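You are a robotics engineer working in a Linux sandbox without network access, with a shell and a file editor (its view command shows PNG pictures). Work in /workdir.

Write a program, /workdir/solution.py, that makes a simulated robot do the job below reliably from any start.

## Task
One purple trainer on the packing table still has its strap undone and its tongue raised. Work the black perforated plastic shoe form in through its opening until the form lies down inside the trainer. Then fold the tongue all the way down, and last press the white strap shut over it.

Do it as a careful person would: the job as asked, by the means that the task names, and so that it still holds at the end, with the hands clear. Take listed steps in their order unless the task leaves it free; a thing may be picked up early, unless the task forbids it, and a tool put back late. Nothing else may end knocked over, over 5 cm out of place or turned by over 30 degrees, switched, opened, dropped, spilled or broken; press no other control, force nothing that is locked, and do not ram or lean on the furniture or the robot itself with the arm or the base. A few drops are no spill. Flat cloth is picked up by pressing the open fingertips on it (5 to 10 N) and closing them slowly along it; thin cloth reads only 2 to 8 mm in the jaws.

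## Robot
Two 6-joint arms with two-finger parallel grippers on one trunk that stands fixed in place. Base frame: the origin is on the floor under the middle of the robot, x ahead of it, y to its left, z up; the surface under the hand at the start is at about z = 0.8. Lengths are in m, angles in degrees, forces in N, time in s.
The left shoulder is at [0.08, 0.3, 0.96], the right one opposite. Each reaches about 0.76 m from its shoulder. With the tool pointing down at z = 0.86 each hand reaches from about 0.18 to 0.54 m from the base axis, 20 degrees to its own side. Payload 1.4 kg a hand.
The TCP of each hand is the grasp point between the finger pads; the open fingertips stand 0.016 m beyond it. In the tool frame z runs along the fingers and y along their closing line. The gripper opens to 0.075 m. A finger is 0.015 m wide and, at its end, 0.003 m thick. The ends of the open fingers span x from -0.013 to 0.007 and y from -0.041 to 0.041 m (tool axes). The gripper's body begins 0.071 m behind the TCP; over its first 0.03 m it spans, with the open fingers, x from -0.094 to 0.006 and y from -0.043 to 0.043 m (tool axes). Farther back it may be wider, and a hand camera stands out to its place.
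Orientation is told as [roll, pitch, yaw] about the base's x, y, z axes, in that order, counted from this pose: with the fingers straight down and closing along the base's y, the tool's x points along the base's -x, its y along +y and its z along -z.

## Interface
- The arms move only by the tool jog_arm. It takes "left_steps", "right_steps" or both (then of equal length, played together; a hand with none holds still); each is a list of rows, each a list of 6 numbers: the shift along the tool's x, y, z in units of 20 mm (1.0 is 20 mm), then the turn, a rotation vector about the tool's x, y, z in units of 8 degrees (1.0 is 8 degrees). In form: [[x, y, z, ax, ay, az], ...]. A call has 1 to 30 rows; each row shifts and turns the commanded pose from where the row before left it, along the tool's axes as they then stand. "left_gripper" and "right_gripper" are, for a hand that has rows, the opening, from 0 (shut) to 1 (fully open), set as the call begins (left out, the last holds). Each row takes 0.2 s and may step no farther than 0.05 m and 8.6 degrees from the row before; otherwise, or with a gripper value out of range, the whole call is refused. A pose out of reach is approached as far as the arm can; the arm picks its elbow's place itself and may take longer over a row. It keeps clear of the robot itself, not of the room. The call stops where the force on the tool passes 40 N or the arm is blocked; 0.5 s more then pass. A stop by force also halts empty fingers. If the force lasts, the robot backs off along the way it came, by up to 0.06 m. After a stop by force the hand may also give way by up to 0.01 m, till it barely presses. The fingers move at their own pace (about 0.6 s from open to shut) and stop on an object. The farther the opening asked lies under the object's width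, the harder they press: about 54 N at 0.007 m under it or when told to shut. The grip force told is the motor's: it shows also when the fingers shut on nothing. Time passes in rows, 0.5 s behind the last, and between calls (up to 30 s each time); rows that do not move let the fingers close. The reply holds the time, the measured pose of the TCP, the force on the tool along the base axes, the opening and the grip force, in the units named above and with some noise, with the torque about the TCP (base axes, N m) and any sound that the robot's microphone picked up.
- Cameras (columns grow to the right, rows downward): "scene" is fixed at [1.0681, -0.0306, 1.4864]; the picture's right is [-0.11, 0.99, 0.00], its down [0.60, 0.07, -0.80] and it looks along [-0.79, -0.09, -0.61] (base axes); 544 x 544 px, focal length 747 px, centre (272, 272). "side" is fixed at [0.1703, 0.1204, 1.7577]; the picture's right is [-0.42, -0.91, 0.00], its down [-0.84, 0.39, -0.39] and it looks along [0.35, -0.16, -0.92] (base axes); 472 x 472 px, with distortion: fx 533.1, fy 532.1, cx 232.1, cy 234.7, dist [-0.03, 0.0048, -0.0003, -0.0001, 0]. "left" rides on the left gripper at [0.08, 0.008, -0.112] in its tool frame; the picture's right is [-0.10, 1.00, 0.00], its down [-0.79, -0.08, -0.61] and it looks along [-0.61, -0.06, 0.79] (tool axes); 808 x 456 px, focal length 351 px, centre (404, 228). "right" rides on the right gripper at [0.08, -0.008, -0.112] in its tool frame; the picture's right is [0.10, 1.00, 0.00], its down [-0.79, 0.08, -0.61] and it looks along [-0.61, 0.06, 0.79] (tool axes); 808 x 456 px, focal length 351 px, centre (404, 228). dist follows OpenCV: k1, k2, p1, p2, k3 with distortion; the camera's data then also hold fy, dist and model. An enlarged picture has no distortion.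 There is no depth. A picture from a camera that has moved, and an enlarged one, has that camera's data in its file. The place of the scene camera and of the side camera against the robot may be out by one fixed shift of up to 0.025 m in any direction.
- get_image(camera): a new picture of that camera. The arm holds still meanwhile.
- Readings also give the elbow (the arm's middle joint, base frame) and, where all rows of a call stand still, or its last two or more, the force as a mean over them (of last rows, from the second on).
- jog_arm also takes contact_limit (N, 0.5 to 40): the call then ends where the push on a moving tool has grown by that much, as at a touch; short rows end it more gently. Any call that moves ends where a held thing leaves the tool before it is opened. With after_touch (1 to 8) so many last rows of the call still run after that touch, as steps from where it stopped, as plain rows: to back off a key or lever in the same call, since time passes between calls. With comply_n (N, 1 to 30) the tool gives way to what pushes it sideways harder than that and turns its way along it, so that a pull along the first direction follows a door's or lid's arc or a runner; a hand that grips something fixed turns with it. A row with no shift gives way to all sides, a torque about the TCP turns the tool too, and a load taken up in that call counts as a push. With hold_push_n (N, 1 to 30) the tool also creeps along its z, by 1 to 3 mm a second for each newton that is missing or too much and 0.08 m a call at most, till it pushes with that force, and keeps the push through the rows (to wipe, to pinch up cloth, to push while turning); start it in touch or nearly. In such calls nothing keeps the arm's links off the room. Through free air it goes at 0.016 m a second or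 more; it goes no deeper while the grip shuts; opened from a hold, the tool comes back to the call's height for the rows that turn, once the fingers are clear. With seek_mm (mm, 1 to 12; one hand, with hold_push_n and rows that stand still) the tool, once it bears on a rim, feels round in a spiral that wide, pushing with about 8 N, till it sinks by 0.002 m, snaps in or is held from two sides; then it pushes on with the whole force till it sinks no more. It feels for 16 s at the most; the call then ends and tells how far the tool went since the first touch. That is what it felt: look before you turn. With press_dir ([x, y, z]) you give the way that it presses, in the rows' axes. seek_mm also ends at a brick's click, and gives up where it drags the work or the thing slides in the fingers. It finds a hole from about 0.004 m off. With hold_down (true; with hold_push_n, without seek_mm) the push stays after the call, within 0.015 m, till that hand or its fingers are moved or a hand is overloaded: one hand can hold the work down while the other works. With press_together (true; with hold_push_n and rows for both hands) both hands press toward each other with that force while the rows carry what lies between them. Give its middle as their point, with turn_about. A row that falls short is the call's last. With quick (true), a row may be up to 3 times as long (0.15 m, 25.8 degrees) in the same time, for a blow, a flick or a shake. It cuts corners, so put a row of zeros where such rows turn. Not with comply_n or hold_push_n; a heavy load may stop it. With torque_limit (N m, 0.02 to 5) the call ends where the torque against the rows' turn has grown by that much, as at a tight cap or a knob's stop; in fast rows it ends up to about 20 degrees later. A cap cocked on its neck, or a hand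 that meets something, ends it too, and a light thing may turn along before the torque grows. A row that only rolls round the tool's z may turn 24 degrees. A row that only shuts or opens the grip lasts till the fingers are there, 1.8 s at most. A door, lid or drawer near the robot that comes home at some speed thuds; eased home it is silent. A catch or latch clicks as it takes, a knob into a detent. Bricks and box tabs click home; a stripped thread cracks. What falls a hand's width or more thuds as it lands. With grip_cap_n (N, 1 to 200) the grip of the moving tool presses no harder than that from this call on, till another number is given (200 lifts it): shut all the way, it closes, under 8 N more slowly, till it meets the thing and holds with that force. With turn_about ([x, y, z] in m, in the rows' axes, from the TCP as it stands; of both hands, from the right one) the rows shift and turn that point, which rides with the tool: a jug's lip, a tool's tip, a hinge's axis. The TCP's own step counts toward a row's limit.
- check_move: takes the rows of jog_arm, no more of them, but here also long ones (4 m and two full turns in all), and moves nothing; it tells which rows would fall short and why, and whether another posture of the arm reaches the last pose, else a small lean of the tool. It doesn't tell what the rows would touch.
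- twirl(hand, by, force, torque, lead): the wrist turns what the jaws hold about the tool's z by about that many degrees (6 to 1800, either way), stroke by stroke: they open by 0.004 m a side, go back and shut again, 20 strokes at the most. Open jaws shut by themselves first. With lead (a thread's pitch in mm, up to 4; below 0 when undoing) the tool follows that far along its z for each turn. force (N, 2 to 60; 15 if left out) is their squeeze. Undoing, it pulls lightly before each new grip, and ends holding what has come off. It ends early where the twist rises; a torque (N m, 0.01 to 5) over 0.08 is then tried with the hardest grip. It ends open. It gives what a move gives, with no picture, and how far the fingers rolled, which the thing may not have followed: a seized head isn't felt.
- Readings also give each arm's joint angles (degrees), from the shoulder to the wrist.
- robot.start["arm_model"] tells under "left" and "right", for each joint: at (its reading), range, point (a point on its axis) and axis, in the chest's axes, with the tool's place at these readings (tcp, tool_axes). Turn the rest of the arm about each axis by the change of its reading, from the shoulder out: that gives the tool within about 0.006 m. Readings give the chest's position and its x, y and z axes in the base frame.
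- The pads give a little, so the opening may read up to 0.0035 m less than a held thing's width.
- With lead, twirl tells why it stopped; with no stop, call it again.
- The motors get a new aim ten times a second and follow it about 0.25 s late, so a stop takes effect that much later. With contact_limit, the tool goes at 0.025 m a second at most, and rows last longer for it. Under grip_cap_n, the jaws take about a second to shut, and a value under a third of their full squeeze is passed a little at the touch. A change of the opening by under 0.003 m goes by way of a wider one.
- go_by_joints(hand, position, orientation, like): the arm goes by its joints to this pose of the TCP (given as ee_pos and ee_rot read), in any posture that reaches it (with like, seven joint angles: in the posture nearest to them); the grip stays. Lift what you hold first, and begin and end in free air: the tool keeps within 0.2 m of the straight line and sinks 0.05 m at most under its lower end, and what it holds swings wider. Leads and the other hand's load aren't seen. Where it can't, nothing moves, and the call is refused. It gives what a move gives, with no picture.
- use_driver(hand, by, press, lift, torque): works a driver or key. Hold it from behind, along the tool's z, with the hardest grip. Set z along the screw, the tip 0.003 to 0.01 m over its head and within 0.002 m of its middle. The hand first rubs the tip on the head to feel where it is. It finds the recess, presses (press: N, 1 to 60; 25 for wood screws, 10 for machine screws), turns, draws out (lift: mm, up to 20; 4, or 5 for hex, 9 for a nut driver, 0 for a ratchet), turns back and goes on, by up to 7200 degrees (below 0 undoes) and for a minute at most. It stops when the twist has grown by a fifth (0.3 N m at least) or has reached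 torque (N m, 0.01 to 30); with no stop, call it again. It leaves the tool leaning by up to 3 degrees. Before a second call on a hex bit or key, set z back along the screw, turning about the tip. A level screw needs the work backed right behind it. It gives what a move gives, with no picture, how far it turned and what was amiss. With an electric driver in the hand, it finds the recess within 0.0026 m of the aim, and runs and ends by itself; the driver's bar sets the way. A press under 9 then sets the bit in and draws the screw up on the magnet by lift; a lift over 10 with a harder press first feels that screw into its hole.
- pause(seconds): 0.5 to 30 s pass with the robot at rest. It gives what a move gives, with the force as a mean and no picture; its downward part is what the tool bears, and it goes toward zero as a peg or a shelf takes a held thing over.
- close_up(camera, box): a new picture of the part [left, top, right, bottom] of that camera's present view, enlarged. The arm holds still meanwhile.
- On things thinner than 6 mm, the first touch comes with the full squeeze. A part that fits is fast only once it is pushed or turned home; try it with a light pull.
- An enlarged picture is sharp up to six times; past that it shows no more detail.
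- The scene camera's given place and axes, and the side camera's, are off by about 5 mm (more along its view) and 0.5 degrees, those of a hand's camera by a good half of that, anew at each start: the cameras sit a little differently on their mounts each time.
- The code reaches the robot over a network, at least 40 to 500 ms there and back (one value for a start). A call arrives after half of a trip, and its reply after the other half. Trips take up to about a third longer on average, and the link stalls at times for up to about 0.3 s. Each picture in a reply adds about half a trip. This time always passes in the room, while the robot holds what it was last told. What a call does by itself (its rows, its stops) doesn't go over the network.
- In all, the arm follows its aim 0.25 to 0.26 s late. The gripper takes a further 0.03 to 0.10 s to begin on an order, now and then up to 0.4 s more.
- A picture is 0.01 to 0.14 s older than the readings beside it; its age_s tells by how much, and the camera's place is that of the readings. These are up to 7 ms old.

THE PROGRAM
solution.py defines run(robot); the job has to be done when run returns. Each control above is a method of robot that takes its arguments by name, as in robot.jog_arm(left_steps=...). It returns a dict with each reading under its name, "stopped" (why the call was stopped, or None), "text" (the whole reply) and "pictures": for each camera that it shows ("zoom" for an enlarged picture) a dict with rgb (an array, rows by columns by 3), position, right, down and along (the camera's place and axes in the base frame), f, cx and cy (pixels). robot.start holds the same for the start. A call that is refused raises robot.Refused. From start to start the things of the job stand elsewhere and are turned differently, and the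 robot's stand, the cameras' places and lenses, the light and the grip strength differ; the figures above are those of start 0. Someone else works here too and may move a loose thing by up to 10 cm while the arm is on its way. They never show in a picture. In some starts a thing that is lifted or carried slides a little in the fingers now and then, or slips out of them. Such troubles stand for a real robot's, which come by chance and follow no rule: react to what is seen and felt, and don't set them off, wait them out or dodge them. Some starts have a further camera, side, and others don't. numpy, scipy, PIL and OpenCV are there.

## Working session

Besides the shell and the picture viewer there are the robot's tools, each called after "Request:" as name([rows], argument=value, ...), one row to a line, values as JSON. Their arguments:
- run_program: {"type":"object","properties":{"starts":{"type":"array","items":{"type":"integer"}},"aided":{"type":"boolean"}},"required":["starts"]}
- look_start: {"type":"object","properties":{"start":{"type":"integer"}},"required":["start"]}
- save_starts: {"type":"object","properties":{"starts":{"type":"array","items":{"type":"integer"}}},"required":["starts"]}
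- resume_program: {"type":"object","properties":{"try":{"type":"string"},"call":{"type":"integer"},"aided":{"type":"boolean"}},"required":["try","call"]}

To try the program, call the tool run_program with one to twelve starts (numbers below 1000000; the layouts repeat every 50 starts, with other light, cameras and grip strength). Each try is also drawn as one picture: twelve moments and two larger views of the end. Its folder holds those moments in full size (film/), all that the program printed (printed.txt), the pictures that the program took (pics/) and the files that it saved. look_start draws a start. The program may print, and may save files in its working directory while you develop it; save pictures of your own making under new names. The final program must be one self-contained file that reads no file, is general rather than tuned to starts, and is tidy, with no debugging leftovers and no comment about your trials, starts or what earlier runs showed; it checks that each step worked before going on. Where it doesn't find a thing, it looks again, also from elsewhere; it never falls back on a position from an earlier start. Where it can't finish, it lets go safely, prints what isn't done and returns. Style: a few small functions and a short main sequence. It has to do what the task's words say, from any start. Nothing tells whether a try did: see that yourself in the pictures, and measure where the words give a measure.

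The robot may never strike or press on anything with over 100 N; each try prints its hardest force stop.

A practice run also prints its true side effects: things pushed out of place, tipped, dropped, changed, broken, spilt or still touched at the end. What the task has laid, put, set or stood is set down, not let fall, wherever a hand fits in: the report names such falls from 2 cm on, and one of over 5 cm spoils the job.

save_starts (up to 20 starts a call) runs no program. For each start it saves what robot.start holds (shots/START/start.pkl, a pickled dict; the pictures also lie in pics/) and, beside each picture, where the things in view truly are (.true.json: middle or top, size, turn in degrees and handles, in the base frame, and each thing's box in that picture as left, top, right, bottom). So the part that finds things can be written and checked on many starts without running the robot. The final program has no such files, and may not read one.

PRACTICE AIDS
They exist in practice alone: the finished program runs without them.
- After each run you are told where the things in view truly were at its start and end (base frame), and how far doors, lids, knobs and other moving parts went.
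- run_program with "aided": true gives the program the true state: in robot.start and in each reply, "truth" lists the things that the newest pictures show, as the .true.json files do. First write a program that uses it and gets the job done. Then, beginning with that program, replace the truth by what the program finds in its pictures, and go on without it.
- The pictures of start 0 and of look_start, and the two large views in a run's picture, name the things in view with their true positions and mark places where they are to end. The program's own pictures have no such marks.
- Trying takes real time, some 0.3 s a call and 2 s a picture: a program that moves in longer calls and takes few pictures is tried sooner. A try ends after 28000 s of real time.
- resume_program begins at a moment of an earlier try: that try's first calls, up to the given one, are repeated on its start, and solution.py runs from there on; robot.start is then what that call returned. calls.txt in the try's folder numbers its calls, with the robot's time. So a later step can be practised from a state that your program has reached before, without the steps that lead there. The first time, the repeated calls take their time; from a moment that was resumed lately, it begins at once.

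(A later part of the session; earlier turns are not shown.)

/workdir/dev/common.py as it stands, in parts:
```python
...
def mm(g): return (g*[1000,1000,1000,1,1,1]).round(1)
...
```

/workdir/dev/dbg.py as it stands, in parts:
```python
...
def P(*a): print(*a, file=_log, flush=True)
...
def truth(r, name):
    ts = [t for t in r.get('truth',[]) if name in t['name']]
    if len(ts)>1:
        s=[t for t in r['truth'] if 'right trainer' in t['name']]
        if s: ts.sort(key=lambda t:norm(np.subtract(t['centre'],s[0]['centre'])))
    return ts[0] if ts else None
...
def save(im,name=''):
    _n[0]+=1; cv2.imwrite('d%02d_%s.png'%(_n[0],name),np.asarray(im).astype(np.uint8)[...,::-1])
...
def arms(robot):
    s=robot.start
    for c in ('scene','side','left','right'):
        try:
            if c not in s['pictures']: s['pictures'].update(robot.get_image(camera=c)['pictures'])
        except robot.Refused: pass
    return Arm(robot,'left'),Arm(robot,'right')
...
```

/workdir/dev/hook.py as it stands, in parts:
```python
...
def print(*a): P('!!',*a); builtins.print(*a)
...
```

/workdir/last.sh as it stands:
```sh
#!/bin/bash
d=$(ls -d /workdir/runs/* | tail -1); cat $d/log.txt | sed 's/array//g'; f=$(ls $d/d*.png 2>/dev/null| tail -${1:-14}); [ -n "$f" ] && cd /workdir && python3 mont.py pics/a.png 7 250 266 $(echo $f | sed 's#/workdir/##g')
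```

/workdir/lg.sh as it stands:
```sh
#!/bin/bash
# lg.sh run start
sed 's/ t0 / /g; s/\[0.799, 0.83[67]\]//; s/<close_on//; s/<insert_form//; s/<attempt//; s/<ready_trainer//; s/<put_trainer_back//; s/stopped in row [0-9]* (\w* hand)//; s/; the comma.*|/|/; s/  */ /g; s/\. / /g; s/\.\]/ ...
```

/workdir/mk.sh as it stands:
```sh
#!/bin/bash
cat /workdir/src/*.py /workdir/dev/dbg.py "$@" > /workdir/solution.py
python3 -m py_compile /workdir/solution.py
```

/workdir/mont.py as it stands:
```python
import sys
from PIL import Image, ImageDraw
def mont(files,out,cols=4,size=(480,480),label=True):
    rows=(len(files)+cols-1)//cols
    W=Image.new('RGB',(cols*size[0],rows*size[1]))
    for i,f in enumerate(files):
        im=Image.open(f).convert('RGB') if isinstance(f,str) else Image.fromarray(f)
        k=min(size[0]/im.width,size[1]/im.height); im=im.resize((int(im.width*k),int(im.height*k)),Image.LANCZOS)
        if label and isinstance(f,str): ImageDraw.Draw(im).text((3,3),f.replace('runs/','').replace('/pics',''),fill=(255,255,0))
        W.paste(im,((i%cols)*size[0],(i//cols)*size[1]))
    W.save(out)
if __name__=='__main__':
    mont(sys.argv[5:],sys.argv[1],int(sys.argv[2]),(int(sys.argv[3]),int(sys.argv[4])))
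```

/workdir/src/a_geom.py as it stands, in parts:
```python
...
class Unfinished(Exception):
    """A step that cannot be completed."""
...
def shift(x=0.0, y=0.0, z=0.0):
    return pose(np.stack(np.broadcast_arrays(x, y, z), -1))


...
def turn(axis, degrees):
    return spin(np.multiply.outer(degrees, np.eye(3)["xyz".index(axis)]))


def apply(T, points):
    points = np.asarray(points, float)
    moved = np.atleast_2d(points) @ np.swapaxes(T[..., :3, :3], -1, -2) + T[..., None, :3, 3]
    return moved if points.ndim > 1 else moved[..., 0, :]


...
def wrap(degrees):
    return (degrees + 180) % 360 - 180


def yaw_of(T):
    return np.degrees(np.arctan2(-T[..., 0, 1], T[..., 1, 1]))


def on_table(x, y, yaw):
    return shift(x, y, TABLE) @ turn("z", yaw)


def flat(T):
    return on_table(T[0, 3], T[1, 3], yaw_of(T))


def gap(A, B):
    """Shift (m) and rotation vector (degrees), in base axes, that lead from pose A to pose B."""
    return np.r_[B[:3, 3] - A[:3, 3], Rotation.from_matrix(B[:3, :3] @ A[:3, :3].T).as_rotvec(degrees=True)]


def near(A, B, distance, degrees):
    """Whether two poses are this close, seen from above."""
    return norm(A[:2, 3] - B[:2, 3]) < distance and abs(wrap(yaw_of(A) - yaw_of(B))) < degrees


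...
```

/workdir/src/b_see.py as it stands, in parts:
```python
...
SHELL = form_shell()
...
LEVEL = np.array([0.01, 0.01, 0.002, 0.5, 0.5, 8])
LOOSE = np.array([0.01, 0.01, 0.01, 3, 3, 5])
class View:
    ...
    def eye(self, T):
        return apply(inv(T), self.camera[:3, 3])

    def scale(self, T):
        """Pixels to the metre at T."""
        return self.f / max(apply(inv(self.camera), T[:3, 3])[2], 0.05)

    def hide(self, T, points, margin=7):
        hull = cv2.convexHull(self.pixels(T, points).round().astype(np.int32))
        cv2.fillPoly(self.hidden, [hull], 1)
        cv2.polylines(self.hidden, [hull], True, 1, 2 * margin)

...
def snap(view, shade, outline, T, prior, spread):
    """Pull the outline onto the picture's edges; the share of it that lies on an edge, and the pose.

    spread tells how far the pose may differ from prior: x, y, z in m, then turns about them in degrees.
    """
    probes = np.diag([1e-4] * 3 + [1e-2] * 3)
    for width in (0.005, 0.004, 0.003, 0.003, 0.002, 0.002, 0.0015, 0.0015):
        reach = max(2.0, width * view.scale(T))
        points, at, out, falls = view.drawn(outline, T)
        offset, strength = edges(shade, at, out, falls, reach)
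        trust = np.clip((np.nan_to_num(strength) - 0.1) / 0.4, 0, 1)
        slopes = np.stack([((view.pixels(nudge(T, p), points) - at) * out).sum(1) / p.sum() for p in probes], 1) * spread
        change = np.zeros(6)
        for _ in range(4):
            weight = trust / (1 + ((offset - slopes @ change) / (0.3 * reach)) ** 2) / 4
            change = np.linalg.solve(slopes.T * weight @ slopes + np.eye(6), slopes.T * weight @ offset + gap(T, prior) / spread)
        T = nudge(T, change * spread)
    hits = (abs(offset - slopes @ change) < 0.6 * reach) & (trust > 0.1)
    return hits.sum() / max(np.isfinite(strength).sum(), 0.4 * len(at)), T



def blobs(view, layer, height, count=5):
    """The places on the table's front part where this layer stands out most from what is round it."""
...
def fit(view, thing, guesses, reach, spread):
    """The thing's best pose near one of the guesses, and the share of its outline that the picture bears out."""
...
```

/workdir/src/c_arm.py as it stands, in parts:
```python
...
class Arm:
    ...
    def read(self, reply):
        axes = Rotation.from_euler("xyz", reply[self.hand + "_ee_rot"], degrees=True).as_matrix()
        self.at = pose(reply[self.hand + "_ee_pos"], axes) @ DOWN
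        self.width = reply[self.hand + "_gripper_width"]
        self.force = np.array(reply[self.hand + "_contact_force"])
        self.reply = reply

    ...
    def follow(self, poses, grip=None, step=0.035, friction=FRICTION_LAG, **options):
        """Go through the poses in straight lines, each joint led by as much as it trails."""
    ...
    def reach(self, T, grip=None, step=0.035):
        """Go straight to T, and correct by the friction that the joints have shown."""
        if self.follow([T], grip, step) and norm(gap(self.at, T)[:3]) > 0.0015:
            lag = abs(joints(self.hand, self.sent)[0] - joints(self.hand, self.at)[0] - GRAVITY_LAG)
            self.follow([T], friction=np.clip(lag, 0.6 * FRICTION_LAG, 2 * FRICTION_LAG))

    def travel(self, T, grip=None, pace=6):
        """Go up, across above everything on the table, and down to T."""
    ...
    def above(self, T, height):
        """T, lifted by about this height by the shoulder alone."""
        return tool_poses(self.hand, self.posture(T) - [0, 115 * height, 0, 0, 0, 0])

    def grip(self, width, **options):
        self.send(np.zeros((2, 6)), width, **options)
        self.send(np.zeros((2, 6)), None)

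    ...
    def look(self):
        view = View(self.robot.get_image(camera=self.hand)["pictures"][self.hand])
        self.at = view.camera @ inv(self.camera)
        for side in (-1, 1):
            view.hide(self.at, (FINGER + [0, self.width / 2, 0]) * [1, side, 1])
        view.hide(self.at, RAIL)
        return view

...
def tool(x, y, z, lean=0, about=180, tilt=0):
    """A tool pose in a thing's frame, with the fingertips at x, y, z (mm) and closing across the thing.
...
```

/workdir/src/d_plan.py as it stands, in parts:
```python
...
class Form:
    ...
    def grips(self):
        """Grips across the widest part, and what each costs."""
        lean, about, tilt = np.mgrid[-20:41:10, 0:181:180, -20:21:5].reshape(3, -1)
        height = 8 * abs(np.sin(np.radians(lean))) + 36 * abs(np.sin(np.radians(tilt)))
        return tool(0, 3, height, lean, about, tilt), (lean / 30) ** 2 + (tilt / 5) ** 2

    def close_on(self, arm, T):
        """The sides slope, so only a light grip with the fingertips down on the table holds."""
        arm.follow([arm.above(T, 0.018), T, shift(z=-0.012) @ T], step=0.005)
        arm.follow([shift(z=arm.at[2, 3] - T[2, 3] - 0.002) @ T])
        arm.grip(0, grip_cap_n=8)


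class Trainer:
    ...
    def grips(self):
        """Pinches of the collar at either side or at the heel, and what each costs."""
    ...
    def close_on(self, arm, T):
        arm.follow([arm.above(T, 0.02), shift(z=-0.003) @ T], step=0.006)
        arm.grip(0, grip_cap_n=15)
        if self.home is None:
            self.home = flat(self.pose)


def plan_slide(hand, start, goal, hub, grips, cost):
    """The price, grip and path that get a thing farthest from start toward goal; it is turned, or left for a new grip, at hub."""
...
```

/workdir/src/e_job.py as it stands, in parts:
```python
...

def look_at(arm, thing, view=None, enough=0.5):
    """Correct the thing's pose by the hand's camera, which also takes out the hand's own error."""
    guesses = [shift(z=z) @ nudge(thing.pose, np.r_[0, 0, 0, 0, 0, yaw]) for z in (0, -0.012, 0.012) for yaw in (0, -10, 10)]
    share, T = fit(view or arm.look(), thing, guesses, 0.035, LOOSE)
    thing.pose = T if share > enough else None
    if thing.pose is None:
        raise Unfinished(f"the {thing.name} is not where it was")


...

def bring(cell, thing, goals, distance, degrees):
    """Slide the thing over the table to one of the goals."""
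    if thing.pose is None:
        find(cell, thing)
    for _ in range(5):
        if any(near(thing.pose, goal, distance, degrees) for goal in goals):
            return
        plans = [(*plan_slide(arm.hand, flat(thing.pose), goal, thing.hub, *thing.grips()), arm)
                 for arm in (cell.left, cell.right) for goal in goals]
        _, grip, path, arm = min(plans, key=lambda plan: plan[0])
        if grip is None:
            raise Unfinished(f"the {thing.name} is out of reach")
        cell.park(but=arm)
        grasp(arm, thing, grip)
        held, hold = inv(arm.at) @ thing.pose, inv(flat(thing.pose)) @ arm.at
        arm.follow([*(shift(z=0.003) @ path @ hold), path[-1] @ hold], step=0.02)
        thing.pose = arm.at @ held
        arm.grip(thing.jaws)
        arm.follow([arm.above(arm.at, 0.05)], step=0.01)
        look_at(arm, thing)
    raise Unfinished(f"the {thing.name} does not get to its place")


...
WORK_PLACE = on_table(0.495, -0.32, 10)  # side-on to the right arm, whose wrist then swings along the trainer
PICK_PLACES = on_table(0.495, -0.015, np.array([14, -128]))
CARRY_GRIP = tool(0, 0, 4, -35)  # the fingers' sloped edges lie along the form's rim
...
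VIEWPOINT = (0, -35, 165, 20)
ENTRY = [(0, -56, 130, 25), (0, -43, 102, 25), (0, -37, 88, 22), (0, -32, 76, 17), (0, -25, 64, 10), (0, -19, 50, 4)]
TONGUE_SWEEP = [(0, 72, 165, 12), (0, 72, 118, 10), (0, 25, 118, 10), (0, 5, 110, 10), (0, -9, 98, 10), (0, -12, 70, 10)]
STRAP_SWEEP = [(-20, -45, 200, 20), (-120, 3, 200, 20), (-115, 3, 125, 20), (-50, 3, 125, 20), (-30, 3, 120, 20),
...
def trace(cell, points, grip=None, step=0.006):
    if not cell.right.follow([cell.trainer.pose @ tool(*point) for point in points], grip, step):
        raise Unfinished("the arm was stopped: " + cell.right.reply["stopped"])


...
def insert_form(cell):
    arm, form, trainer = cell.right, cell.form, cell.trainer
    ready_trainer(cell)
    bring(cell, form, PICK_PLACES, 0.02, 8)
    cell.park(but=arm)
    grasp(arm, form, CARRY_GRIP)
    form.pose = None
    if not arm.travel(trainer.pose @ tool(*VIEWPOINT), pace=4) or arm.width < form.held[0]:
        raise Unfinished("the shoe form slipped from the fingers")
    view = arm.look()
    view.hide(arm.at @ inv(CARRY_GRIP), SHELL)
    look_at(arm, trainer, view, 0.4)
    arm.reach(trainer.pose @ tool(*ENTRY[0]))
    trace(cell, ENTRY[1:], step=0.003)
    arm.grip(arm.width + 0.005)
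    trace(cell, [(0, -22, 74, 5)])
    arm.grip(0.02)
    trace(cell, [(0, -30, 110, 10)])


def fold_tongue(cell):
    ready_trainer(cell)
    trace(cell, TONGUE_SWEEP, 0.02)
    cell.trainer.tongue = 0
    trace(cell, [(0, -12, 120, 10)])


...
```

View /workdir/pics/a.png

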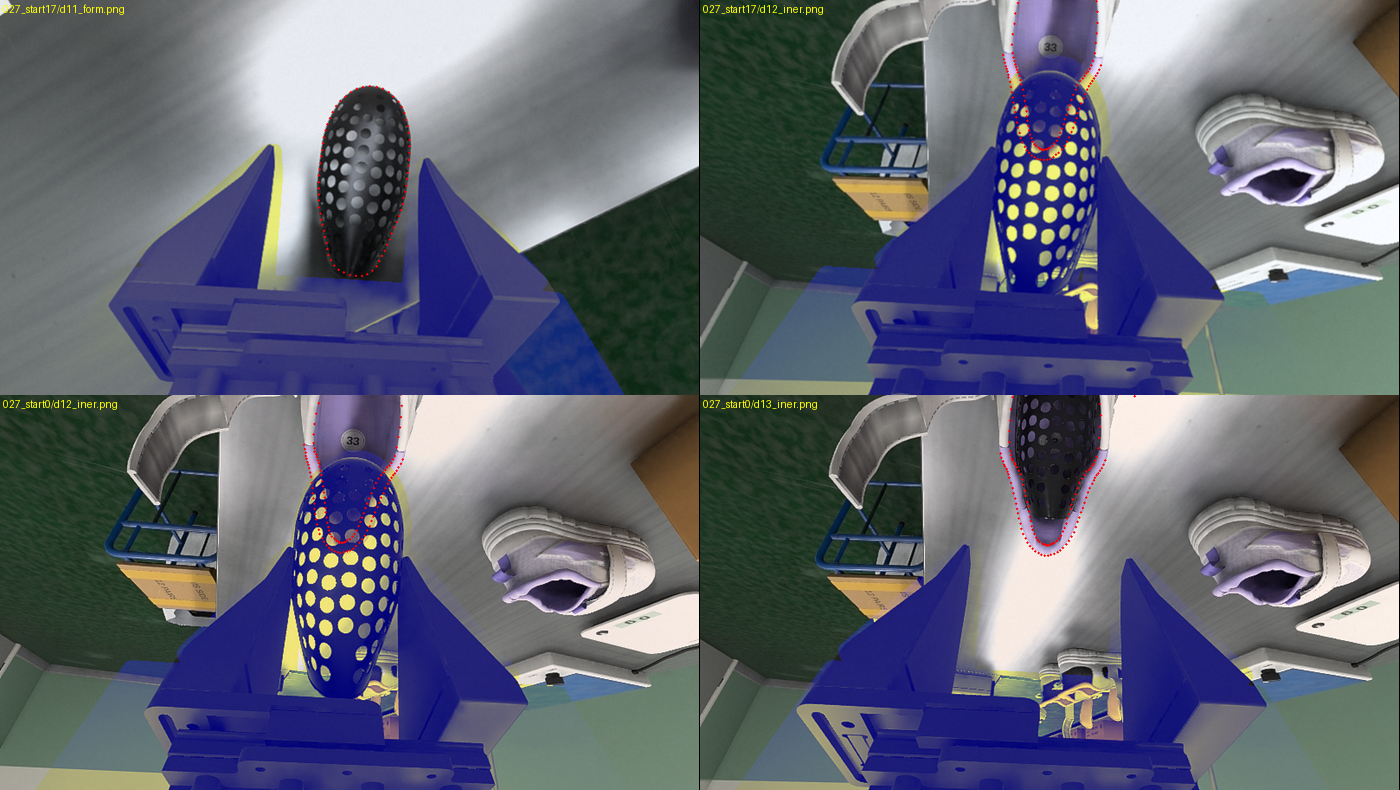

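```bash
cd /workdir && ./lg.sh 027 17 | sed -n 1,12p | grep see; echo; ./lg.sh 027 18 | grep -E "see trainer|trace |travel |!!" | head -22
```

```text
 see trainer 0.92 [ -6.1 -11.6 -0.7 0.1 -0.1 0.1]
 see trainer 0.87 [ 3.6 -2.3 -2.4 -1 -0.1 1.9]
 see trainer 0.93 [ 2.8 -3 -1.1 -1.7 -0.5 2 ]
 see trainer 0.81 [-5.3 -1.8 -1.9 -1.1 1.6 1.5]
 see trainer 0.92 [-7.7 -1 -3.8 -1.4 1.3 2.2]
 see form 1.00 [ -6.2 -10.7 -0.3 0 -0 -0.2]
 see form 1.00 [-19.8 -31.5 -1.5 1.1 0.4 -2.3]

 see trainer 0.98 [ 9 -15.4 -0.2 0 0.1 0.5]
 see trainer 0.92 [ 9.3 7.4 0.6 -0.8 -2.9 -3.5]
 see trainer 0.81 [ 8.6 3.5 2 -1.4 -3.5 -3.5]
 see trainer 0.88 [10.1 -5.6 1.9 -2.1 -1.7 -3.9]
 see trainer 0.91 [ 12 -13.5 0 -3.5 -2 -3 ]
114s r travel [0 0 0] w43 F1 : the held thing left the tool| shoe [0.482, -0.314, 0.852] 18.0 form [106 276 18] y0 
!! insert_form: the form slipped from the fingers
 see trainer 0.91 [ 12.7 -13.3 -0.3 -3.6 -2.2 -2.8]
209s r travel [-0.9 0.4 -2.2] w53 F1 | shoe [0.482, -0.314, 0.852] 18.0 form [ -0 -20 169] y0 t58 [0.914, 1.024]
 see trainer 0.40 [ 12.1 -14.3 1 -3.4 -1.8 -3.6]
218s r trace [ 2 -28 71] w53 F9 | shoe [0.483, -0.314, 0.852] 18.0 form [ 2 -31 92] y-1 t23 [0.853, 0.93] co 28.0 ci 14.6
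222s r trace [ 1 -27 73] w54 F1 | shoe [0.482, -0.313, 0.852] 17.0 t1 form [ 3 -31 72] y1 t44 [0.821, 0.923] co 28.0 ci 17.8
226s r trace [ -2 -29 93] w25 F-2 : the held thing left the tool| shoe [0.482, -0.313, 0.852] 17.0 form [ -0 -28 70] y3 t43 [0.821, 0.92] co 10.4 ci 9.2
!! insert_form: the arm was stopped: : the held thing left the tool; the commanded pose is now the measured one
 see trainer 0.63 [ 3.3 11 25.4 4.4 0.7 -1.3]
!! insert_form: the fingers missed the form
 see trainer 0.82 [ 7.5 -9.2 3.6 0.5 0.7 -2.8]
!! insert_form: the fingers missed the form
!! Not done: insert_form, fold_tongue, press_strap, put_trainer_back
```

```bash
cd /workdir && sed -n 40,56p runs/027_start17/calls.txt | tr '\n' ';'; cat > dev/e16.py <<'E'
def run(robot):
    L,R=arms(robot)
    S=on_table(.494,-.321,13)
    rowsall=[]
    def send(rows,grip,**o):
        for k in range(0,len(rows),4):
            R.read(robot.jog_arm(right_steps=rows[k:k+4].tolist()))
            f=truth(R.reply,'form')
            H=R.at@inv(CARRY_GRIP)
            P('%.0f'%R.reply['time_s'],'z%.0f'%(R.at[2,3]*1e3-800),R.width,R.reply['right_gripper_force'],(apply(inv(H),f['centre'])*1e3).round(),'dyaw',wrap(f['yaw']-yaw_of(H)).round(),'tilt',f['tilt'],np.degrees(np.arccos(H[2,2])).round(),R.reply['stopped'] or '')
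        return True
    R.send=send
    R.travel(S@tool(*VIEWPOINT),pace=4)
    send(np.zeros((24,6)),None)
E
./mk.sh dev/e16.py
```

```text
40 109.3 s jog_arm;41 116.2 s jog_arm;42 120.6 s jog_arm;43 121.0 s get_image;44 122.9 s jog_arm;45 124.1 s jog_arm;46 124.5 s get_image;47 128.1 s jog_arm;48 129.2 s jog_arm;49 131.9 s jog_arm;50 133.2 s jog_arm;51 140.2 s jog_arm;52 147.1 s jog_arm;53 149.6 s jog_arm;54 150.1 s get_image;55 151.9 s jog_arm;56 158.9 s jog_arm;
```

Request:
resume_program(try="027_start17", call=50, aided=true)

```text
start 17: the program ran to its end; ended at 178 s after 28 calls; force stops 0; side effects: shoe p was pushed out of place; form l is still touched; picture: runs/028_start17/film.png
truly, at the start (base frame, m): small shoe form middle [0.477, 0.036, 0.818], turned -75.0 degrees; small purple right trainer middle [0.586, -0.142, 0.852], turned 119.0 degrees; shoe tongue middle [0.557, -0.157, 0.903], turned to 75.0 degrees (shut 0.0, open 75.0); hook-and-loop strap middle [0.613, -0.195, 0.882], turned to 88.0 degrees (shut 0.0, open 88.0); strap end middle [0.622, -0.213, 0.936], turned to 70.4 degrees (shut 0.0, open 70.0); inner side of the collar middle [0.629, -0.15, 0.871], turned to -0.0 degrees (shut 0.0, open 28.0); outer side of the collar middle [0.602, -0.1, 0.871], turned to -0.0 degrees (shut 0.0, open 28.0); check card middle [0.73, 0.19, 0.8], turned -88.0 degrees; outer side of the collar middle [0.765, -0.379, 0.871], turned to -0.0 degrees (shut 0.0, open 28.0); crepe rubber block middle [0.71, 0.06, 0.81], turned -78.0 degrees; small purple left trainer middle [0.801, -0.405, 0.852], turned -86.0 degrees; top drawer middle [0.662, 0.58, 0.661], slid to 0.0 (shut 0.0, open 0.415)
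truly, at the end (base frame, m): small shoe form middle [0.501, -0.352, 0.975], turned 22.0 degrees; small purple right trainer middle [0.494, -0.321, 0.852], turned 13.0 degrees; shoe tongue middle [0.487, -0.289, 0.903], turned to 75.0 degrees (shut 0.0, open 75.0); hook-and-loop strap middle [0.435, -0.332, 0.882], turned to 88.0 degrees (shut 0.0, open 88.0); strap end middle [0.415, -0.336, 0.936], turned to 70.4 degrees (shut 0.0, open 70.0); outer side of the collar middle [0.53, -0.348, 0.871], turned to -0.0 degrees (shut 0.0, open 28.0); inner side of the collar middle [0.475, -0.36, 0.871], turned to -0.0 degrees (shut 0.0, open 28.0); outer side of the collar middle [0.765, -0.379, 0.871], turned to -0.0 degrees (shut 0.0, open 28.0); inner side of the collar middle [0.77, -0.435, 0.871], turned to -0.0 degrees (shut 0.0, open 28.0); shoe tongue middle [0.797, -0.405, 0.879], turned to -0.0 degrees (shut 0.0, open 75.0); strap end middle [0.802, -0.373, 0.869], turned to -0.0 degrees (shut 0.0, open 70.0); hook-and-loop strap middle [0.805, -0.422, 0.883], turned to -0.0 degrees (shut 0.0, open 88.0); small purple left trainer middle [0.801, -0.405, 0.852], turned -86.0 degrees; shoe box middle [0.86, -0.16, 0.855], turned -180.0 degrees
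truly, parts that move: shoe tongue turns from 0 (shut) to 75 (open) degrees: 75 at the start, 75 to 75 on the way, 75 at the end; hook-and-loop strap turns from 0 (shut) to 88 (open) degrees: 88 at the start, 88 to 88 on the way, 88 at the end; strap end turns from 0 (shut) to 70 (open) degrees: 70.4 at the start, 70.4 to 70.4 on the way, 70.4 at the end; inner side of the collar turns from 0 (shut) to 28 (open) degrees: -0 at the start, -0 to -0 on the way, -0 at the end; outer side of the collar turns from 0 (shut) to 28 (open) degrees: -0 at the start, -0 to -0 on the way, -0 at the end; outer side of the collar turns from 0 (shut) to 28 (open) degrees: -0 at the start, -0 to -0 on the way, -0 at the end; top drawer slides from 0 (shut) to 415 (open) mm: 0 at the start, 0 to 0 on the way, 0 at the end; shoe box lid turns from 0 (shut) to 125 (open) degrees: 108 at the start, 108 to 108 on the way, 108 at the end
```

```bash
cd /workdir && ./last.sh
```

```text
138 z91 0.0521 5.8 [ 2. -5. 15.] dyaw -2.0 tilt 7 10.0 
139 z163 0.0521 5.7 [ 2. -7. 16.] dyaw -2.0 tilt 16 19.0 
142 z227 0.0512 6.2 [ 0. -8. 14.] dyaw -1.0 tilt 19 27.0 
143 z235 0.0512 6.3 [ 1. -7. 16.] dyaw -2.0 tilt 25 33.0 
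145 z227 0.0512 6.2 [ 1. -7. 15.] dyaw -7.0 tilt 31 38.0 
147 z224 0.0512 6.4 [ 1. -6. 16.] dyaw -12.0 tilt 37 44.0 
149 z223 0.0512 5.5 [-1. -5. 14.] dyaw -15.0 tilt 40 49.0 
151 z226 0.0512 4.7 [-0. -5. 13.] dyaw -21.0 tilt 46 54.0 
152 z225 0.0512 5.1 [-1. -5. 15.] dyaw -24.0 tilt 52 58.0 
154 z224 0.0512 4.8 [-2. -5. 15.] dyaw -26.0 tilt 56 61.0 
156 z221 0.0512 3.9 [-2. -5. 15.] dyaw -23.0 tilt 59 63.0 
158 z220 0.0512 4.7 [-3. -6. 15.] dyaw -18.0 tilt 61 64.0 
159 z219 0.0512 5.3 [-3. -5. 15.] dyaw -8.0 tilt 62 63.0 
161 z217 0.0512 4.9 [-4. -6. 14.] dyaw 2.0 tilt 62 62.0 
163 z216 0.0512 4.7 [-4. -6. 14.] dyaw 10.0 tilt 61 60.0 
164 z215 0.0512 4.8 [-3. -6. 14.] dyaw 15.0 tilt 59 57.0 
166 z194 0.0512 4.8 [-3. -6. 13.] dyaw 13.0 tilt 56 55.0 
167 z179 0.0512 4.4 [-3. -6. 13.] dyaw 10.0 tilt 55 54.0 
169 z179 0.0512 5.6 [-3. -6. 13.] dyaw 10.0 tilt 55 54.0 
171 z179 0.0512 4.4 [-3. -6. 13.] dyaw 10.0 tilt 55 54.0 
173 z179 0.0512 4.3 [-3. -6. 13.] dyaw 10.0 tilt 55 54.0 
174 z179 0.0512 4.9 [-3. -6. 13.] dyaw 10.0 tilt 55 54.0 
176 z179 0.0512 4.2 [-3. -6. 13.] dyaw 10.0 tilt 55 54.0 
178 z179 0.0512 4.3 [-3. -6. 13.] dyaw 10.0 tilt 55 54.0 
```

```bash
cd /workdir && cp -r src old/src2 && python3 - <<'E'
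import re
def sub(f,a,b):
    s=open(f).read(); assert s.count(a)==1,(f,a,s.count(a)); open(f,'w').write(s.replace(a,b))
B='src/b_see.py'; J='src/e_job.py'; D='src/d_plan.py'
sub(B,"weight = trust / (1 + ((offset - slopes @ change) / (0.3 * reach)) ** 2) / 4","weight = trust / (1 + ((offset - slopes @ change) / (0.3 * reach)) ** 2) / max(2, 0.0015 * view.scale(T)) ** 2")
sub(B,"0.4 * len(at)), T\n\n\n\n","0.4 * len(at)), T\n\n\n")
s=open(J).read()
a=s.index('def look_at'); b=s.index('def bring')
s=s[:a]+'''def look_at(arm, thing):
    """Correct the thing's pose by the hand's camera, which also takes out the hand's own error."""
    guesses = [flat(thing.pose) @ shift(z=z) @ turn("z", yaw) for z in (0, -0.008, 0.008) for yaw in (0, -10, 10)]
    confirm(thing, *fit(arm.look(), thing, guesses, 0.035, LOOSE))


def look_again(view, thing, enough=0.5):
    """The same for a hand that stands much as it did at the last look."""
    confirm(thing, *fit(view, thing, [thing.pose], 0.008, LEVEL), enough)


def confirm(thing, share, T, enough=0.6):
    thing.pose = T if share > enough else None
    if thing.pose is None:
        raise Unfinished(f"the {thing.name} is not where it was")


def grasp(arm, thing, grip):
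    arm.travel(arm.above(thing.pose @ grip, 0.06), thing.jaws)
    look_at(arm, thing)
    arm.reach(arm.above(thing.pose @ grip, 0.035))
    look_again(arm.look(), thing)
    thing.close_on(arm, thing.pose @ grip)
    if not thing.held[0] < arm.width < thing.held[1]:
        raise Unfinished(f"the fingers missed the {thing.name}")


'''+s[b:]
a=s.index('PICK_PLACES = '); b=s.index('TONGUE_SWEEP =')
s=s[:a]+'''PICK_PLACES = on_table(0.495, -0.015, np.array([14]))
CARRY_GRIP = tool(0, 3, 4, -35)  # the fingers' sloped edges lie along the form's rim

# Fingertip paths in the trainer's frame: x, y, z (mm) and the fingers' lean toward the heel.
VIEWPOINT = (0, 25, 185, 20)
ENTRY = [(0, -50, 155, 22), (0, -54, 130, 25), (0, -43, 102, 25), (0, -35, 88, 22), (0, -27, 76, 17), (0, -19, 64, 11), (0, -11, 54, 6)]
SEAT = [(0, -22, 135, 20), (0, -40, 100, 20), (0, -38, 65, 20), (0, -30, 30, 20)]
'''+s[b:]
a=s.index('    if not arm.travel(trainer.pose @ tool(*VIEWPOINT), pace=4)'); b=s.index('def fold_tongue')
s=s[:a]+'''    if not arm.travel(trainer.pose @ tool(*ENTRY[0]), pace=4) or arm.width < form.held[0]:
        raise Unfinished("the shoe form slipped from the fingers")
    view = arm.look()
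    held = arm.at @ inv(CARRY_GRIP)
    share, held = fit(view, form, [held], 0.004, np.array([0.004, 0.004, 0.004, 6, 6, 6]))
    P('held', mm(gap(np.eye(4), CARRY_GRIP @ inv(arm.at) @ held)))
    view.hide(held, SHELL)
    look_again(view, trainer, 0.3)
    arm.reach(trainer.pose @ tool(*ENTRY[1]))
    trace(cell, ENTRY[2:], step=0.003)
    arm.grip(arm.width + 0.004)
    arm.follow([trainer.pose @ tool(0, -18, 90, 12), trainer.pose @ tool(*SEAT[0])], step=0.005)
    arm.follow([trainer.pose @ tool(*SEAT[0])], step=0.005)
    arm.grip(0.016, grip_cap_n=30)
    save(arm.look().rgb, 'out')
    trace(cell, SEAT[1:], step=0.004)
    save(arm.look().rgb, 'seat')
    trace(cell, SEAT[-2::-1], step=0.01)


'''+s[b:]
open(J,'w').write(s)
sub(D,'''        arm.follow([shift(z=arm.at[2, 3] - T[2, 3] - 0.002) @ T])
        arm.grip(0, grip_cap_n=8)
''','''        arm.follow([shift(z=arm.at[2, 3] - T[2, 3] - 0.002) @ T])
        arm.grip(0, grip_cap_n=8)
''')
E
cat dev/t7.py; cat dev/common.py
```

```text
exec(open('dev/common.py').read())
W=on_table(.495,-.32,10); rng=np.random.default_rng(0)
t=Trainer()
for x,y in ((.45,-.1),(.52,-.03),(.57,-.15),(.6,-.05),(.62,-.2),(.65,-.1),(.68,-.1)):
  for shut in (False,True):
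    t.strap_shut=shut; gs=t.grips(); o=''
    for yaw in range(-180,180,20):
        H=on_table(x,y,yaw); a,b=(W,H) if shut else (H,W)
        p,G,path=plan_slide('right',a,b,t.hub,*gs)
        o+='   --- ' if G is None else ' %s%2d/%-2d'%('H' if G[1,3]<-.085 else 's',norm(gap(path[-1],b)[:3])*100,abs(gap(path[-1],b)[5])/10)
    print(x,y,int(shut),o)
G=tool(0,0,4,-35)
for x,y in ((.5,-.02),(.5,0),(.49,-.01)):
    yaw=np.arange(-180,180,4); q,room=joints('right',on_table(x,y,yaw)@G)
    print(x,y,[(int(a),int(b)) for a,b in zip(yaw[room>0],room[room>0])])
import glob,sys,pickle,json,time
sys.path.insert(0,'/workdir')
from mont import mont
for _f in sorted(glob.glob('/workdir/src/*.py')): exec(compile(open(_f).read(),_f,'exec'))
np.set_printoptions(suppress=True,linewidth=200,precision=3)
def truth(r, name):
    ts = [t for t in r['truth'] if name in t['name']]
    return ts[0] if ts else None
def tpose(t): return on_table(t['centre'][0],t['centre'][1],t['yaw'])
def mm(g): return (g*[1000,1000,1000,1,1,1]).round(1)
def draw(view,outline,T,im=None,col=(255,0,0)):
    im=view.rgb.astype(np.uint8).copy() if im is None else im
    for u in view.drawn(outline,T)[1]: cv2.circle(im,tuple(np.clip(u,-999,2000).round().astype(int).tolist()),1,col,-1)
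    return im
```

```bash
cd /workdir && cat > dev/t8.py <<'E'
exec(open('dev/common.py').read())
f=Form(); gs=f.grips()
for x,y in ((.42,.05),(.5,-.02),(.56,0),(.61,0),(.61,.15),(.61,.26),(.66,.1),(.68,0),(.45,.28),(.55,-.1),(.62,-.15),(.6,-.35)):
    o=''
    for yaw in range(-180,180,20):
        F=on_table(x,y,yaw); seq=''
        for k in range(5):
            if near(F,PICK_PLACES[0],.02,8): break
            p,G,path,h=min([(*plan_slide(h,F,PICK_PLACES[0],f.hub,*gs),h) for h in ('left','right')],key=lambda p:p[0])
            if G is None: seq+='X'; break
            tilt=abs(np.degrees(np.arcsin(G[2,1])))
            seq+=h[0] if tilt<7 else h[0].upper(); F=path[-1]
        o+=' %-5s'%seq
    print('%.2f %5.2f'%(x,y),o)
E
python3 dev/t8.py
```

```text
0.42  0.05  ll    ll    ll    rl    r     r     r     l     l     l     l     l     l     l     l     l     l     l    
0.50 -0.02  ll    ll    ll    rl    r     r     r     r     l     l           l     l     l     l     l     L     Rl   
0.56  0.00  rl    ll    Rl    rl    r     r     r     r     r     l     l     l     l     l     l     l     L     Ll   
0.61  0.00  Lr    lr    Ll    Rl    rl    r     r     r     r     L     l     l     l     l     l     L     Rl    rl   
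0.61  0.15  Lr    ll    ll    ll    Ll    Ll    Ll    Ll    L     L     l     l     l     l     l     l     l     L    
0.61  0.26  Lr    ll    ll    ll    ll    ll    Ll    Ll    L     L     l     l     l     l     l     l     l     l    
0.66  0.10  Lr    Lr    ll    Ll    Ll    Ll    Ll    Ll    X     L     L     l     l     l     l     L     L     X    
0.68  0.00  X     X     X     X     X     X     X     X     X     X     X     X     X     X     X     X     X     X    
0.45  0.28  ll    ll    ll    ll    ll    Ll    Ll    Ll    L     l     l     l     l     l     l     l     l     l    
0.55 -0.10  rl    ll    Rl    rl    r     r     r     r     r     r     l     l     l     l     L     L     Rl    Rl   
0.62 -0.15  Rl    Rl    Rl    rl    r     r     r     r     r     R     R     Rl    Rl    Rl    Rl    Rl    Rl    rl   
0.60 -0.35  Rl    Rr    Rl    rl    r     r     r     r     r     R     R     Rl    Rl    Rl    Rl    Rl    Rl    rl   
```

```bash
cd /workdir && ./mk.sh dev/hook.py && cat > lg.sh <<'E'
#!/bin/bash
# lg.sh run start [all]
sed 's/ t0 / /g; s/\[0.799, 0.83[67]\]//; s/<close_on//; s/<insert_form//; s/<attempt//; s/<ready_trainer//; s/<put_trainer_back//; s/stopped in row [0-9]* (\w* hand)//; s/; the comma.*|/|/; s/  */ /g; s/\. / /g; s/\.\]/]/g; s/\[ /[/g; s/ se [-0-9.]*//; s/shoe form/form/; s/, 0.852\]/]/; s/0\.\([0-9][0-9]\)/.\1/g; s/\.0 / /g; s/,//g' /workdir/runs/$1_start$2/log.txt
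E
cat > ins.sh <<'E'
#!/bin/bash
# insertion part of every start of a run
for d in /workdir/runs/$1_start*; do s=${d##*start}; echo "== $s"; /workdir/lg.sh $1 $s | awk '/^held/{print p3; print p2; print p1; n=9} n>0{print; n--; next} /!!|trace</{print} {p3=p2;p2=p1;p1=$0}' | sed 's/| shoe [^f]*form/|/'; /workdir/lg.sh $1 $s | grep shoe | tail -1; done
E
chmod +x ins.sh
```

```text
(no output)
```

Request:
run_program(starts=[0,17,18,3], aided=true)

```text
start 0: the program ran to its end; ended at 257 s after 107 calls; force stops 0; side effects: none; picture: runs/029_start0/film.png
truly, at the start (base frame, m): small shoe form middle [0.459, 0.069, 0.818], turned 46.0 degrees; small purple right trainer middle [0.567, -0.144, 0.852], turned 160.0 degrees; shoe tongue middle [0.555, -0.175, 0.903], turned to 75.0 degrees (shut 0.0, open 75.0); hook-and-loop strap middle [0.622, -0.168, 0.882], turned to 88.0 degrees (shut 0.0, open 88.0); outer side of the collar middle [0.552, -0.103, 0.871], turned to -0.0 degrees (shut 0.0, open 28.0); inner side of the collar middle [0.605, -0.122, 0.871], turned to -0.0 degrees (shut 0.0, open 28.0); strap end middle [0.641, -0.175, 0.936], turned to 70.4 degrees (shut 0.0, open 70.0); check card middle [0.73, 0.19, 0.8], turned -88.0 degrees; outer side of the collar middle [0.765, -0.379, 0.871], turned to -0.0 degrees (shut 0.0, open 28.0); inner side of the collar middle [0.77, -0.435, 0.871], turned to -0.0 degrees (shut 0.0, open 28.0); crepe rubber block middle [0.71, 0.06, 0.81], turned -78.0 degrees; strap end middle [0.802, -0.373, 0.869], turned to -0.0 degrees (shut 0.0, open 70.0); shoe tongue middle [0.797, -0.405, 0.879], turned to -0.0 degrees (shut 0.0, open 75.0); small purple left trainer middle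 [0.801, -0.405, 0.852], turned -86.0 degrees; hook-and-loop strap middle [0.805, -0.422, 0.883], turned to -0.0 degrees (shut 0.0, open 88.0); top drawer middle [0.662, 0.58, 0.661], slid to 0.0 (shut 0.0, open 0.415)
truly, at the end (base frame, m): small shoe form middle [0.561, -0.14, 0.834], turned -16.0 degrees; small purple right trainer middle [0.564, -0.157, 0.852], turned 157.0 degrees; shoe tongue middle [0.565, -0.154, 0.882], turned to 5.6 degrees (shut 0.0, open 75.0); hook-and-loop strap middle [0.584, -0.168, 0.887], turned to 12.3 degrees (shut 0.0, open 88.0); strap end middle [0.535, -0.148, 0.889], turned to 9.9 degrees (shut 0.0, open 70.0)
truly, parts that move: shoe tongue turns from 0 (shut) to 75 (open) degrees: 75 at the start, 75 to 75 on the way, 75 at the end; hook-and-loop strap turns from 0 (shut) to 88 (open) degrees: 88 at the start, 88 to 88 on the way, 88 at the end; outer side of the collar turns from 0 (shut) to 28 (open) degrees: -0 at the start, -0 to -0 on the way, -0 at the end; inner side of the collar turns from 0 (shut) to 28 (open) degrees: -0 at the start, -0 to -0 on the way, -0 at the end; strap end turns from 0 (shut) to 70 (open) degrees: 70.4 at the start, 70.4 to 70.4 on the way, 70.4 at the end; outer side of the collar turns from 0 (shut) to 28 (open) degrees: -0 at the start, -0 to -0 on the way, -0 at the end; inner side of the collar turns from 0 (shut) to 28 (open) degrees: -0 at the start, -0 to -0 on the way, -0 at the end; strap end turns from 0 (shut) to 70 (open) degrees: -0 at the start, -0 to -0 on the way, -0 at the end
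put_trainer_back: the fingers missed the trainer

start 17: the program ran to its end; ended at 273 s after 104 calls; force stops 0; side effects: shoe p was pushed out of place; picture: runs/029_start17/film.png
truly, at the start (base frame, m): small shoe form middle [0.477, 0.036, 0.818], turned -75.0 degrees; small purple right trainer middle [0.586, -0.142, 0.852], turned 119.0 degrees; shoe tongue middle [0.557, -0.157, 0.903], turned to 75.0 degrees (shut 0.0, open 75.0); hook-and-loop strap middle [0.613, -0.195, 0.882], turned to 88.0 degrees (shut 0.0, open 88.0); strap end middle [0.622, -0.213, 0.936], turned to 70.4 degrees (shut 0.0, open 70.0); inner side of the collar middle [0.629, -0.15, 0.871], turned to -0.0 degrees (shut 0.0, open 28.0); outer side of the collar middle [0.602, -0.1, 0.871], turned to -0.0 degrees (shut 0.0, open 28.0); check card middle [0.73, 0.19, 0.8], turned -88.0 degrees; outer side of the collar middle [0.765, -0.379, 0.871], turned to -0.0 degrees (shut 0.0, open 28.0); crepe rubber block middle [0.71, 0.06, 0.81], turned -78.0 degrees; small purple left trainer middle [0.801, -0.405, 0.852], turned -86.0 degrees; top drawer middle [0.662, 0.58, 0.661], slid to 0.0 (shut 0.0, open 0.415)
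truly, at the end (base frame, m): small shoe form middle [0.736, -0.132, 0.818], turned 12.0 degrees; small purple right trainer middle [0.493, -0.32, 0.852], turned 13.0 degrees; shoe tongue middle [0.487, -0.288, 0.903], turned to 75.0 degrees (shut 0.0, open 75.0); hook-and-loop strap middle [0.435, -0.33, 0.882], turned to 88.0 degrees (shut 0.0, open 88.0); strap end middle [0.415, -0.334, 0.936], turned to 70.4 degrees (shut 0.0, open 70.0); inner side of the collar middle [0.474, -0.359, 0.871], turned to -0.0 degrees (shut 0.0, open 28.0); outer side of the collar middle [0.529, -0.346, 0.871], turned to -0.0 degrees (shut 0.0, open 28.0)
truly, parts that move: shoe tongue turns from 0 (shut) to 75 (open) degrees: 75 at the start, 75 to 75 on the way, 75 at the end; hook-and-loop strap turns from 0 (shut) to 88 (open) degrees: 88 at the start, 88 to 88 on the way, 88 at the end; strap end turns from 0 (shut) to 70 (open) degrees: 70.4 at the start, -0 to 70.4 on the way, 70.4 at the end; inner side of the collar turns from 0 (shut) to 28 (open) degrees: -0 at the start, -0 to -0 on the way, -0 at the end; outer side of the collar turns from 0 (shut) to 28 (open) degrees: -0 at the start, -0 to -0 on the way, -0 at the end; outer side of the collar turns from 0 (shut) to 28 (open) degrees: -0 at the start, -0 to -0 on the way, -0 at the end; top drawer slides from 0 (shut) to 415 (open) mm: 0 at the start, 0 to 0 on the way, 0 at the end; shoe box lid turns from 0 (shut) to 125 (open) degrees: 108 at the start, 108 to 108.3 on the way, 108.3 at the end
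insert_form: the shoe form slipped from the fingers
insert_form: the fingers missed the shoe form
insert_form: the fingers missed the shoe form
insert_form: the shoe form is out of reach
Not done: insert_form, fold_tongue, press_strap, put_trainer_back

start 18: the program ran to its end; ended at 193 s after 86 calls; force stops 0; side effects: shoe p was pushed out of place; picture: runs/029_start18/film.png
truly, at the start (base frame, m): small shoe form middle [0.505, 0.146, 0.818], turned 133.0 degrees; small purple right trainer middle [0.539, -0.231, 0.852], turned 69.0 degrees; shoe tongue middle [0.508, -0.219, 0.903], turned to 75.0 degrees (shut 0.0, open 75.0); hook-and-loop strap middle [0.515, -0.286, 0.882], turned to 88.0 degrees (shut 0.0, open 88.0); strap end middle [0.507, -0.305, 0.936], turned to 70.4 degrees (shut 0.0, open 70.0); inner side of the collar middle [0.56, -0.269, 0.871], turned to -0.0 degrees (shut 0.0, open 28.0); outer side of the collar middle [0.58, -0.216, 0.871], turned to -0.0 degrees (shut 0.0, open 28.0); check card middle [0.68, 0.14, 0.8], turned -88.0 degrees; outer side of the collar middle [0.715, -0.429, 0.871], turned to -0.0 degrees (shut 0.0, open 28.0); inner side of the collar middle [0.72, -0.485, 0.871], turned to -0.0 degrees (shut 0.0, open 28.0); strap end middle [0.752, -0.423, 0.869], turned to -0.0 degrees (shut 0.0, open 70.0); shoe tongue middle [0.747, -0.455, 0.879], turned to -0.0 degrees (shut 0.0, open 75.0); small purple left trainer middle [0.751, -0.455, 0.852], turned -86.0 degrees; top drawer middle [0.612, 0.53, 0.661], slid to 0.0 (shut 0.0, open 0.415); crepe rubber block middle [0.66, 0.01, 0.81], turned -78.0 degrees; shoe box middle [0.81, -0.21, 0.855], turned -180.0 degrees
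truly, at the end (base frame, m): small shoe form middle [0.58, -0.019, 0.809], turned -69.0 degrees; small purple right trainer middle [0.481, -0.313, 0.852], turned 18.0 degrees; shoe tongue middle [0.471, -0.282, 0.903], turned to 75.0 degrees (shut 0.0, open 75.0); hook-and-loop strap middle [0.423, -0.329, 0.882], turned to 88.0 degrees (shut 0.0, open 88.0); strap end middle [0.404, -0.335, 0.936], turned to 70.4 degrees (shut 0.0, open 70.0); inner side of the collar middle [0.465, -0.354, 0.871], turned to -0.0 degrees (shut 0.0, open 28.0); outer side of the collar middle [0.519, -0.336, 0.871], turned to -0.0 degrees (shut 0.0, open 28.0)
truly, parts that move: shoe tongue turns from 0 (shut) to 75 (open) degrees: 75 at the start, 75 to 75 on the way, 75 at the end; hook-and-loop strap turns from 0 (shut) to 88 (open) degrees: 88 at the start, 88 to 88 on the way, 88 at the end; strap end turns from 0 (shut) to 70 (open) degrees: 70.4 at the start, 70.4 to 70.4 on the way, 70.4 at the end; inner side of the collar turns from 0 (shut) to 28 (open) degrees: -0 at the start, -0 to -0 on the way, -0 at the end; outer side of the collar turns from 0 (shut) to 28 (open) degrees: -0 at the start, -0 to -0 on the way, -0 at the end; outer side of the collar turns from 0 (shut) to 28 (open) degrees: -0 at the start, -0 to -0 on the way, -0 at the end; inner side of the collar turns from 0 (shut) to 28 (open) degrees: -0 at the start, -0 to -0 on the way, -0 at the end; strap end turns from 0 (shut) to 70 (open) degrees: -0 at the start, -0 to -0 on the way, -0 at the end
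insert_form: the shoe form slipped from the fingers
insert_form: a place is out of the arm's reach
insert_form: a place is out of the arm's reach
insert_form: a place is out of the arm's reach
Not done: insert_form, fold_tongue, press_strap, put_trainer_back

start 3: the program ran to its end; ended at 264 s after 104 calls; force stops 0; side effects: none; picture: runs/029_start3/film.png
truly, at the start (base frame, m): small shoe form middle [0.403, 0.075, 0.818], turned 164.0 degrees; small purple right trainer middle [0.524, -0.285, 0.852], turned -6.0 degrees; shoe tongue middle [0.528, -0.252, 0.903], turned to 75.0 degrees (shut 0.0, open 75.0); hook-and-loop strap middle [0.465, -0.276, 0.882], turned to 88.0 degrees (shut 0.0, open 88.0); strap end middle [0.445, -0.273, 0.936], turned to 70.4 degrees (shut 0.0, open 70.0); inner side of the collar middle [0.493, -0.316, 0.871], turned to -0.0 degrees (shut 0.0, open 28.0); outer side of the collar middle [0.549, -0.321, 0.871], turned to -0.0 degrees (shut 0.0, open 28.0); check card middle [0.68, 0.14, 0.8], turned -88.0 degrees; top drawer middle [0.612, 0.53, 0.661], slid to 0.0 (shut 0.0, open 0.415); crepe rubber block middle [0.66, 0.01, 0.81], turned -78.0 degrees; rubber stamp middle [0.82, 0.19, 0.838], turned -85.0 degrees
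truly, at the end (base frame, m): small shoe form middle [0.517, -0.304, 0.841], turned -3.0 degrees; small purple right trainer middle [0.516, -0.278, 0.852], turned -1.0 degrees; shoe tongue middle [0.516, -0.282, 0.879], turned to -0.0 degrees (shut 0.0, open 75.0); hook-and-loop strap middle [0.499, -0.275, 0.883], turned to -0.0 degrees (shut 0.0, open 88.0); inner side of the collar middle [0.487, -0.311, 0.871], turned to -0.0 degrees (shut 0.0, open 28.0); outer side of the collar middle [0.544, -0.312, 0.871], turned to -0.0 degrees (shut 0.0, open 28.0); strap end middle [0.548, -0.276, 0.869], turned to -0.0 degrees (shut 0.0, open 70.0)
truly, parts that move: shoe tongue turns from 0 (shut) to 75 (open) degrees: 75 at the start, -0 to 75 on the way, -0 at the end; hook-and-loop strap turns from 0 (shut) to 88 (open) degrees: 88 at the start, -0 to 88 on the way, -0 at the end; strap end turns from 0 (shut) to 70 (open) degrees: 70.4 at the start, -0 to 70.4 on the way, -0 at the end; inner side of the collar turns from 0 (shut) to 28 (open) degrees: -0 at the start, -0 to -0 on the way, -0 at the end; outer side of the collar turns from 0 (shut) to 28 (open) degrees: -0 at the start, -0 to -0 on the way, -0 at the end; top drawer slides from 0 (shut) to 415 (open) mm: 0 at the start, 0 to 0 on the way, 0 at the end; shoe tongue turns from 0 (shut) to 75 (open) degrees: 75 at the start, 75 to 75 on the way, 75 at the end; hook-and-loop strap turns from 0 (shut) to 88 (open) degrees: 88 at the start, 88 to 88 on the way, 88 at the end
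```

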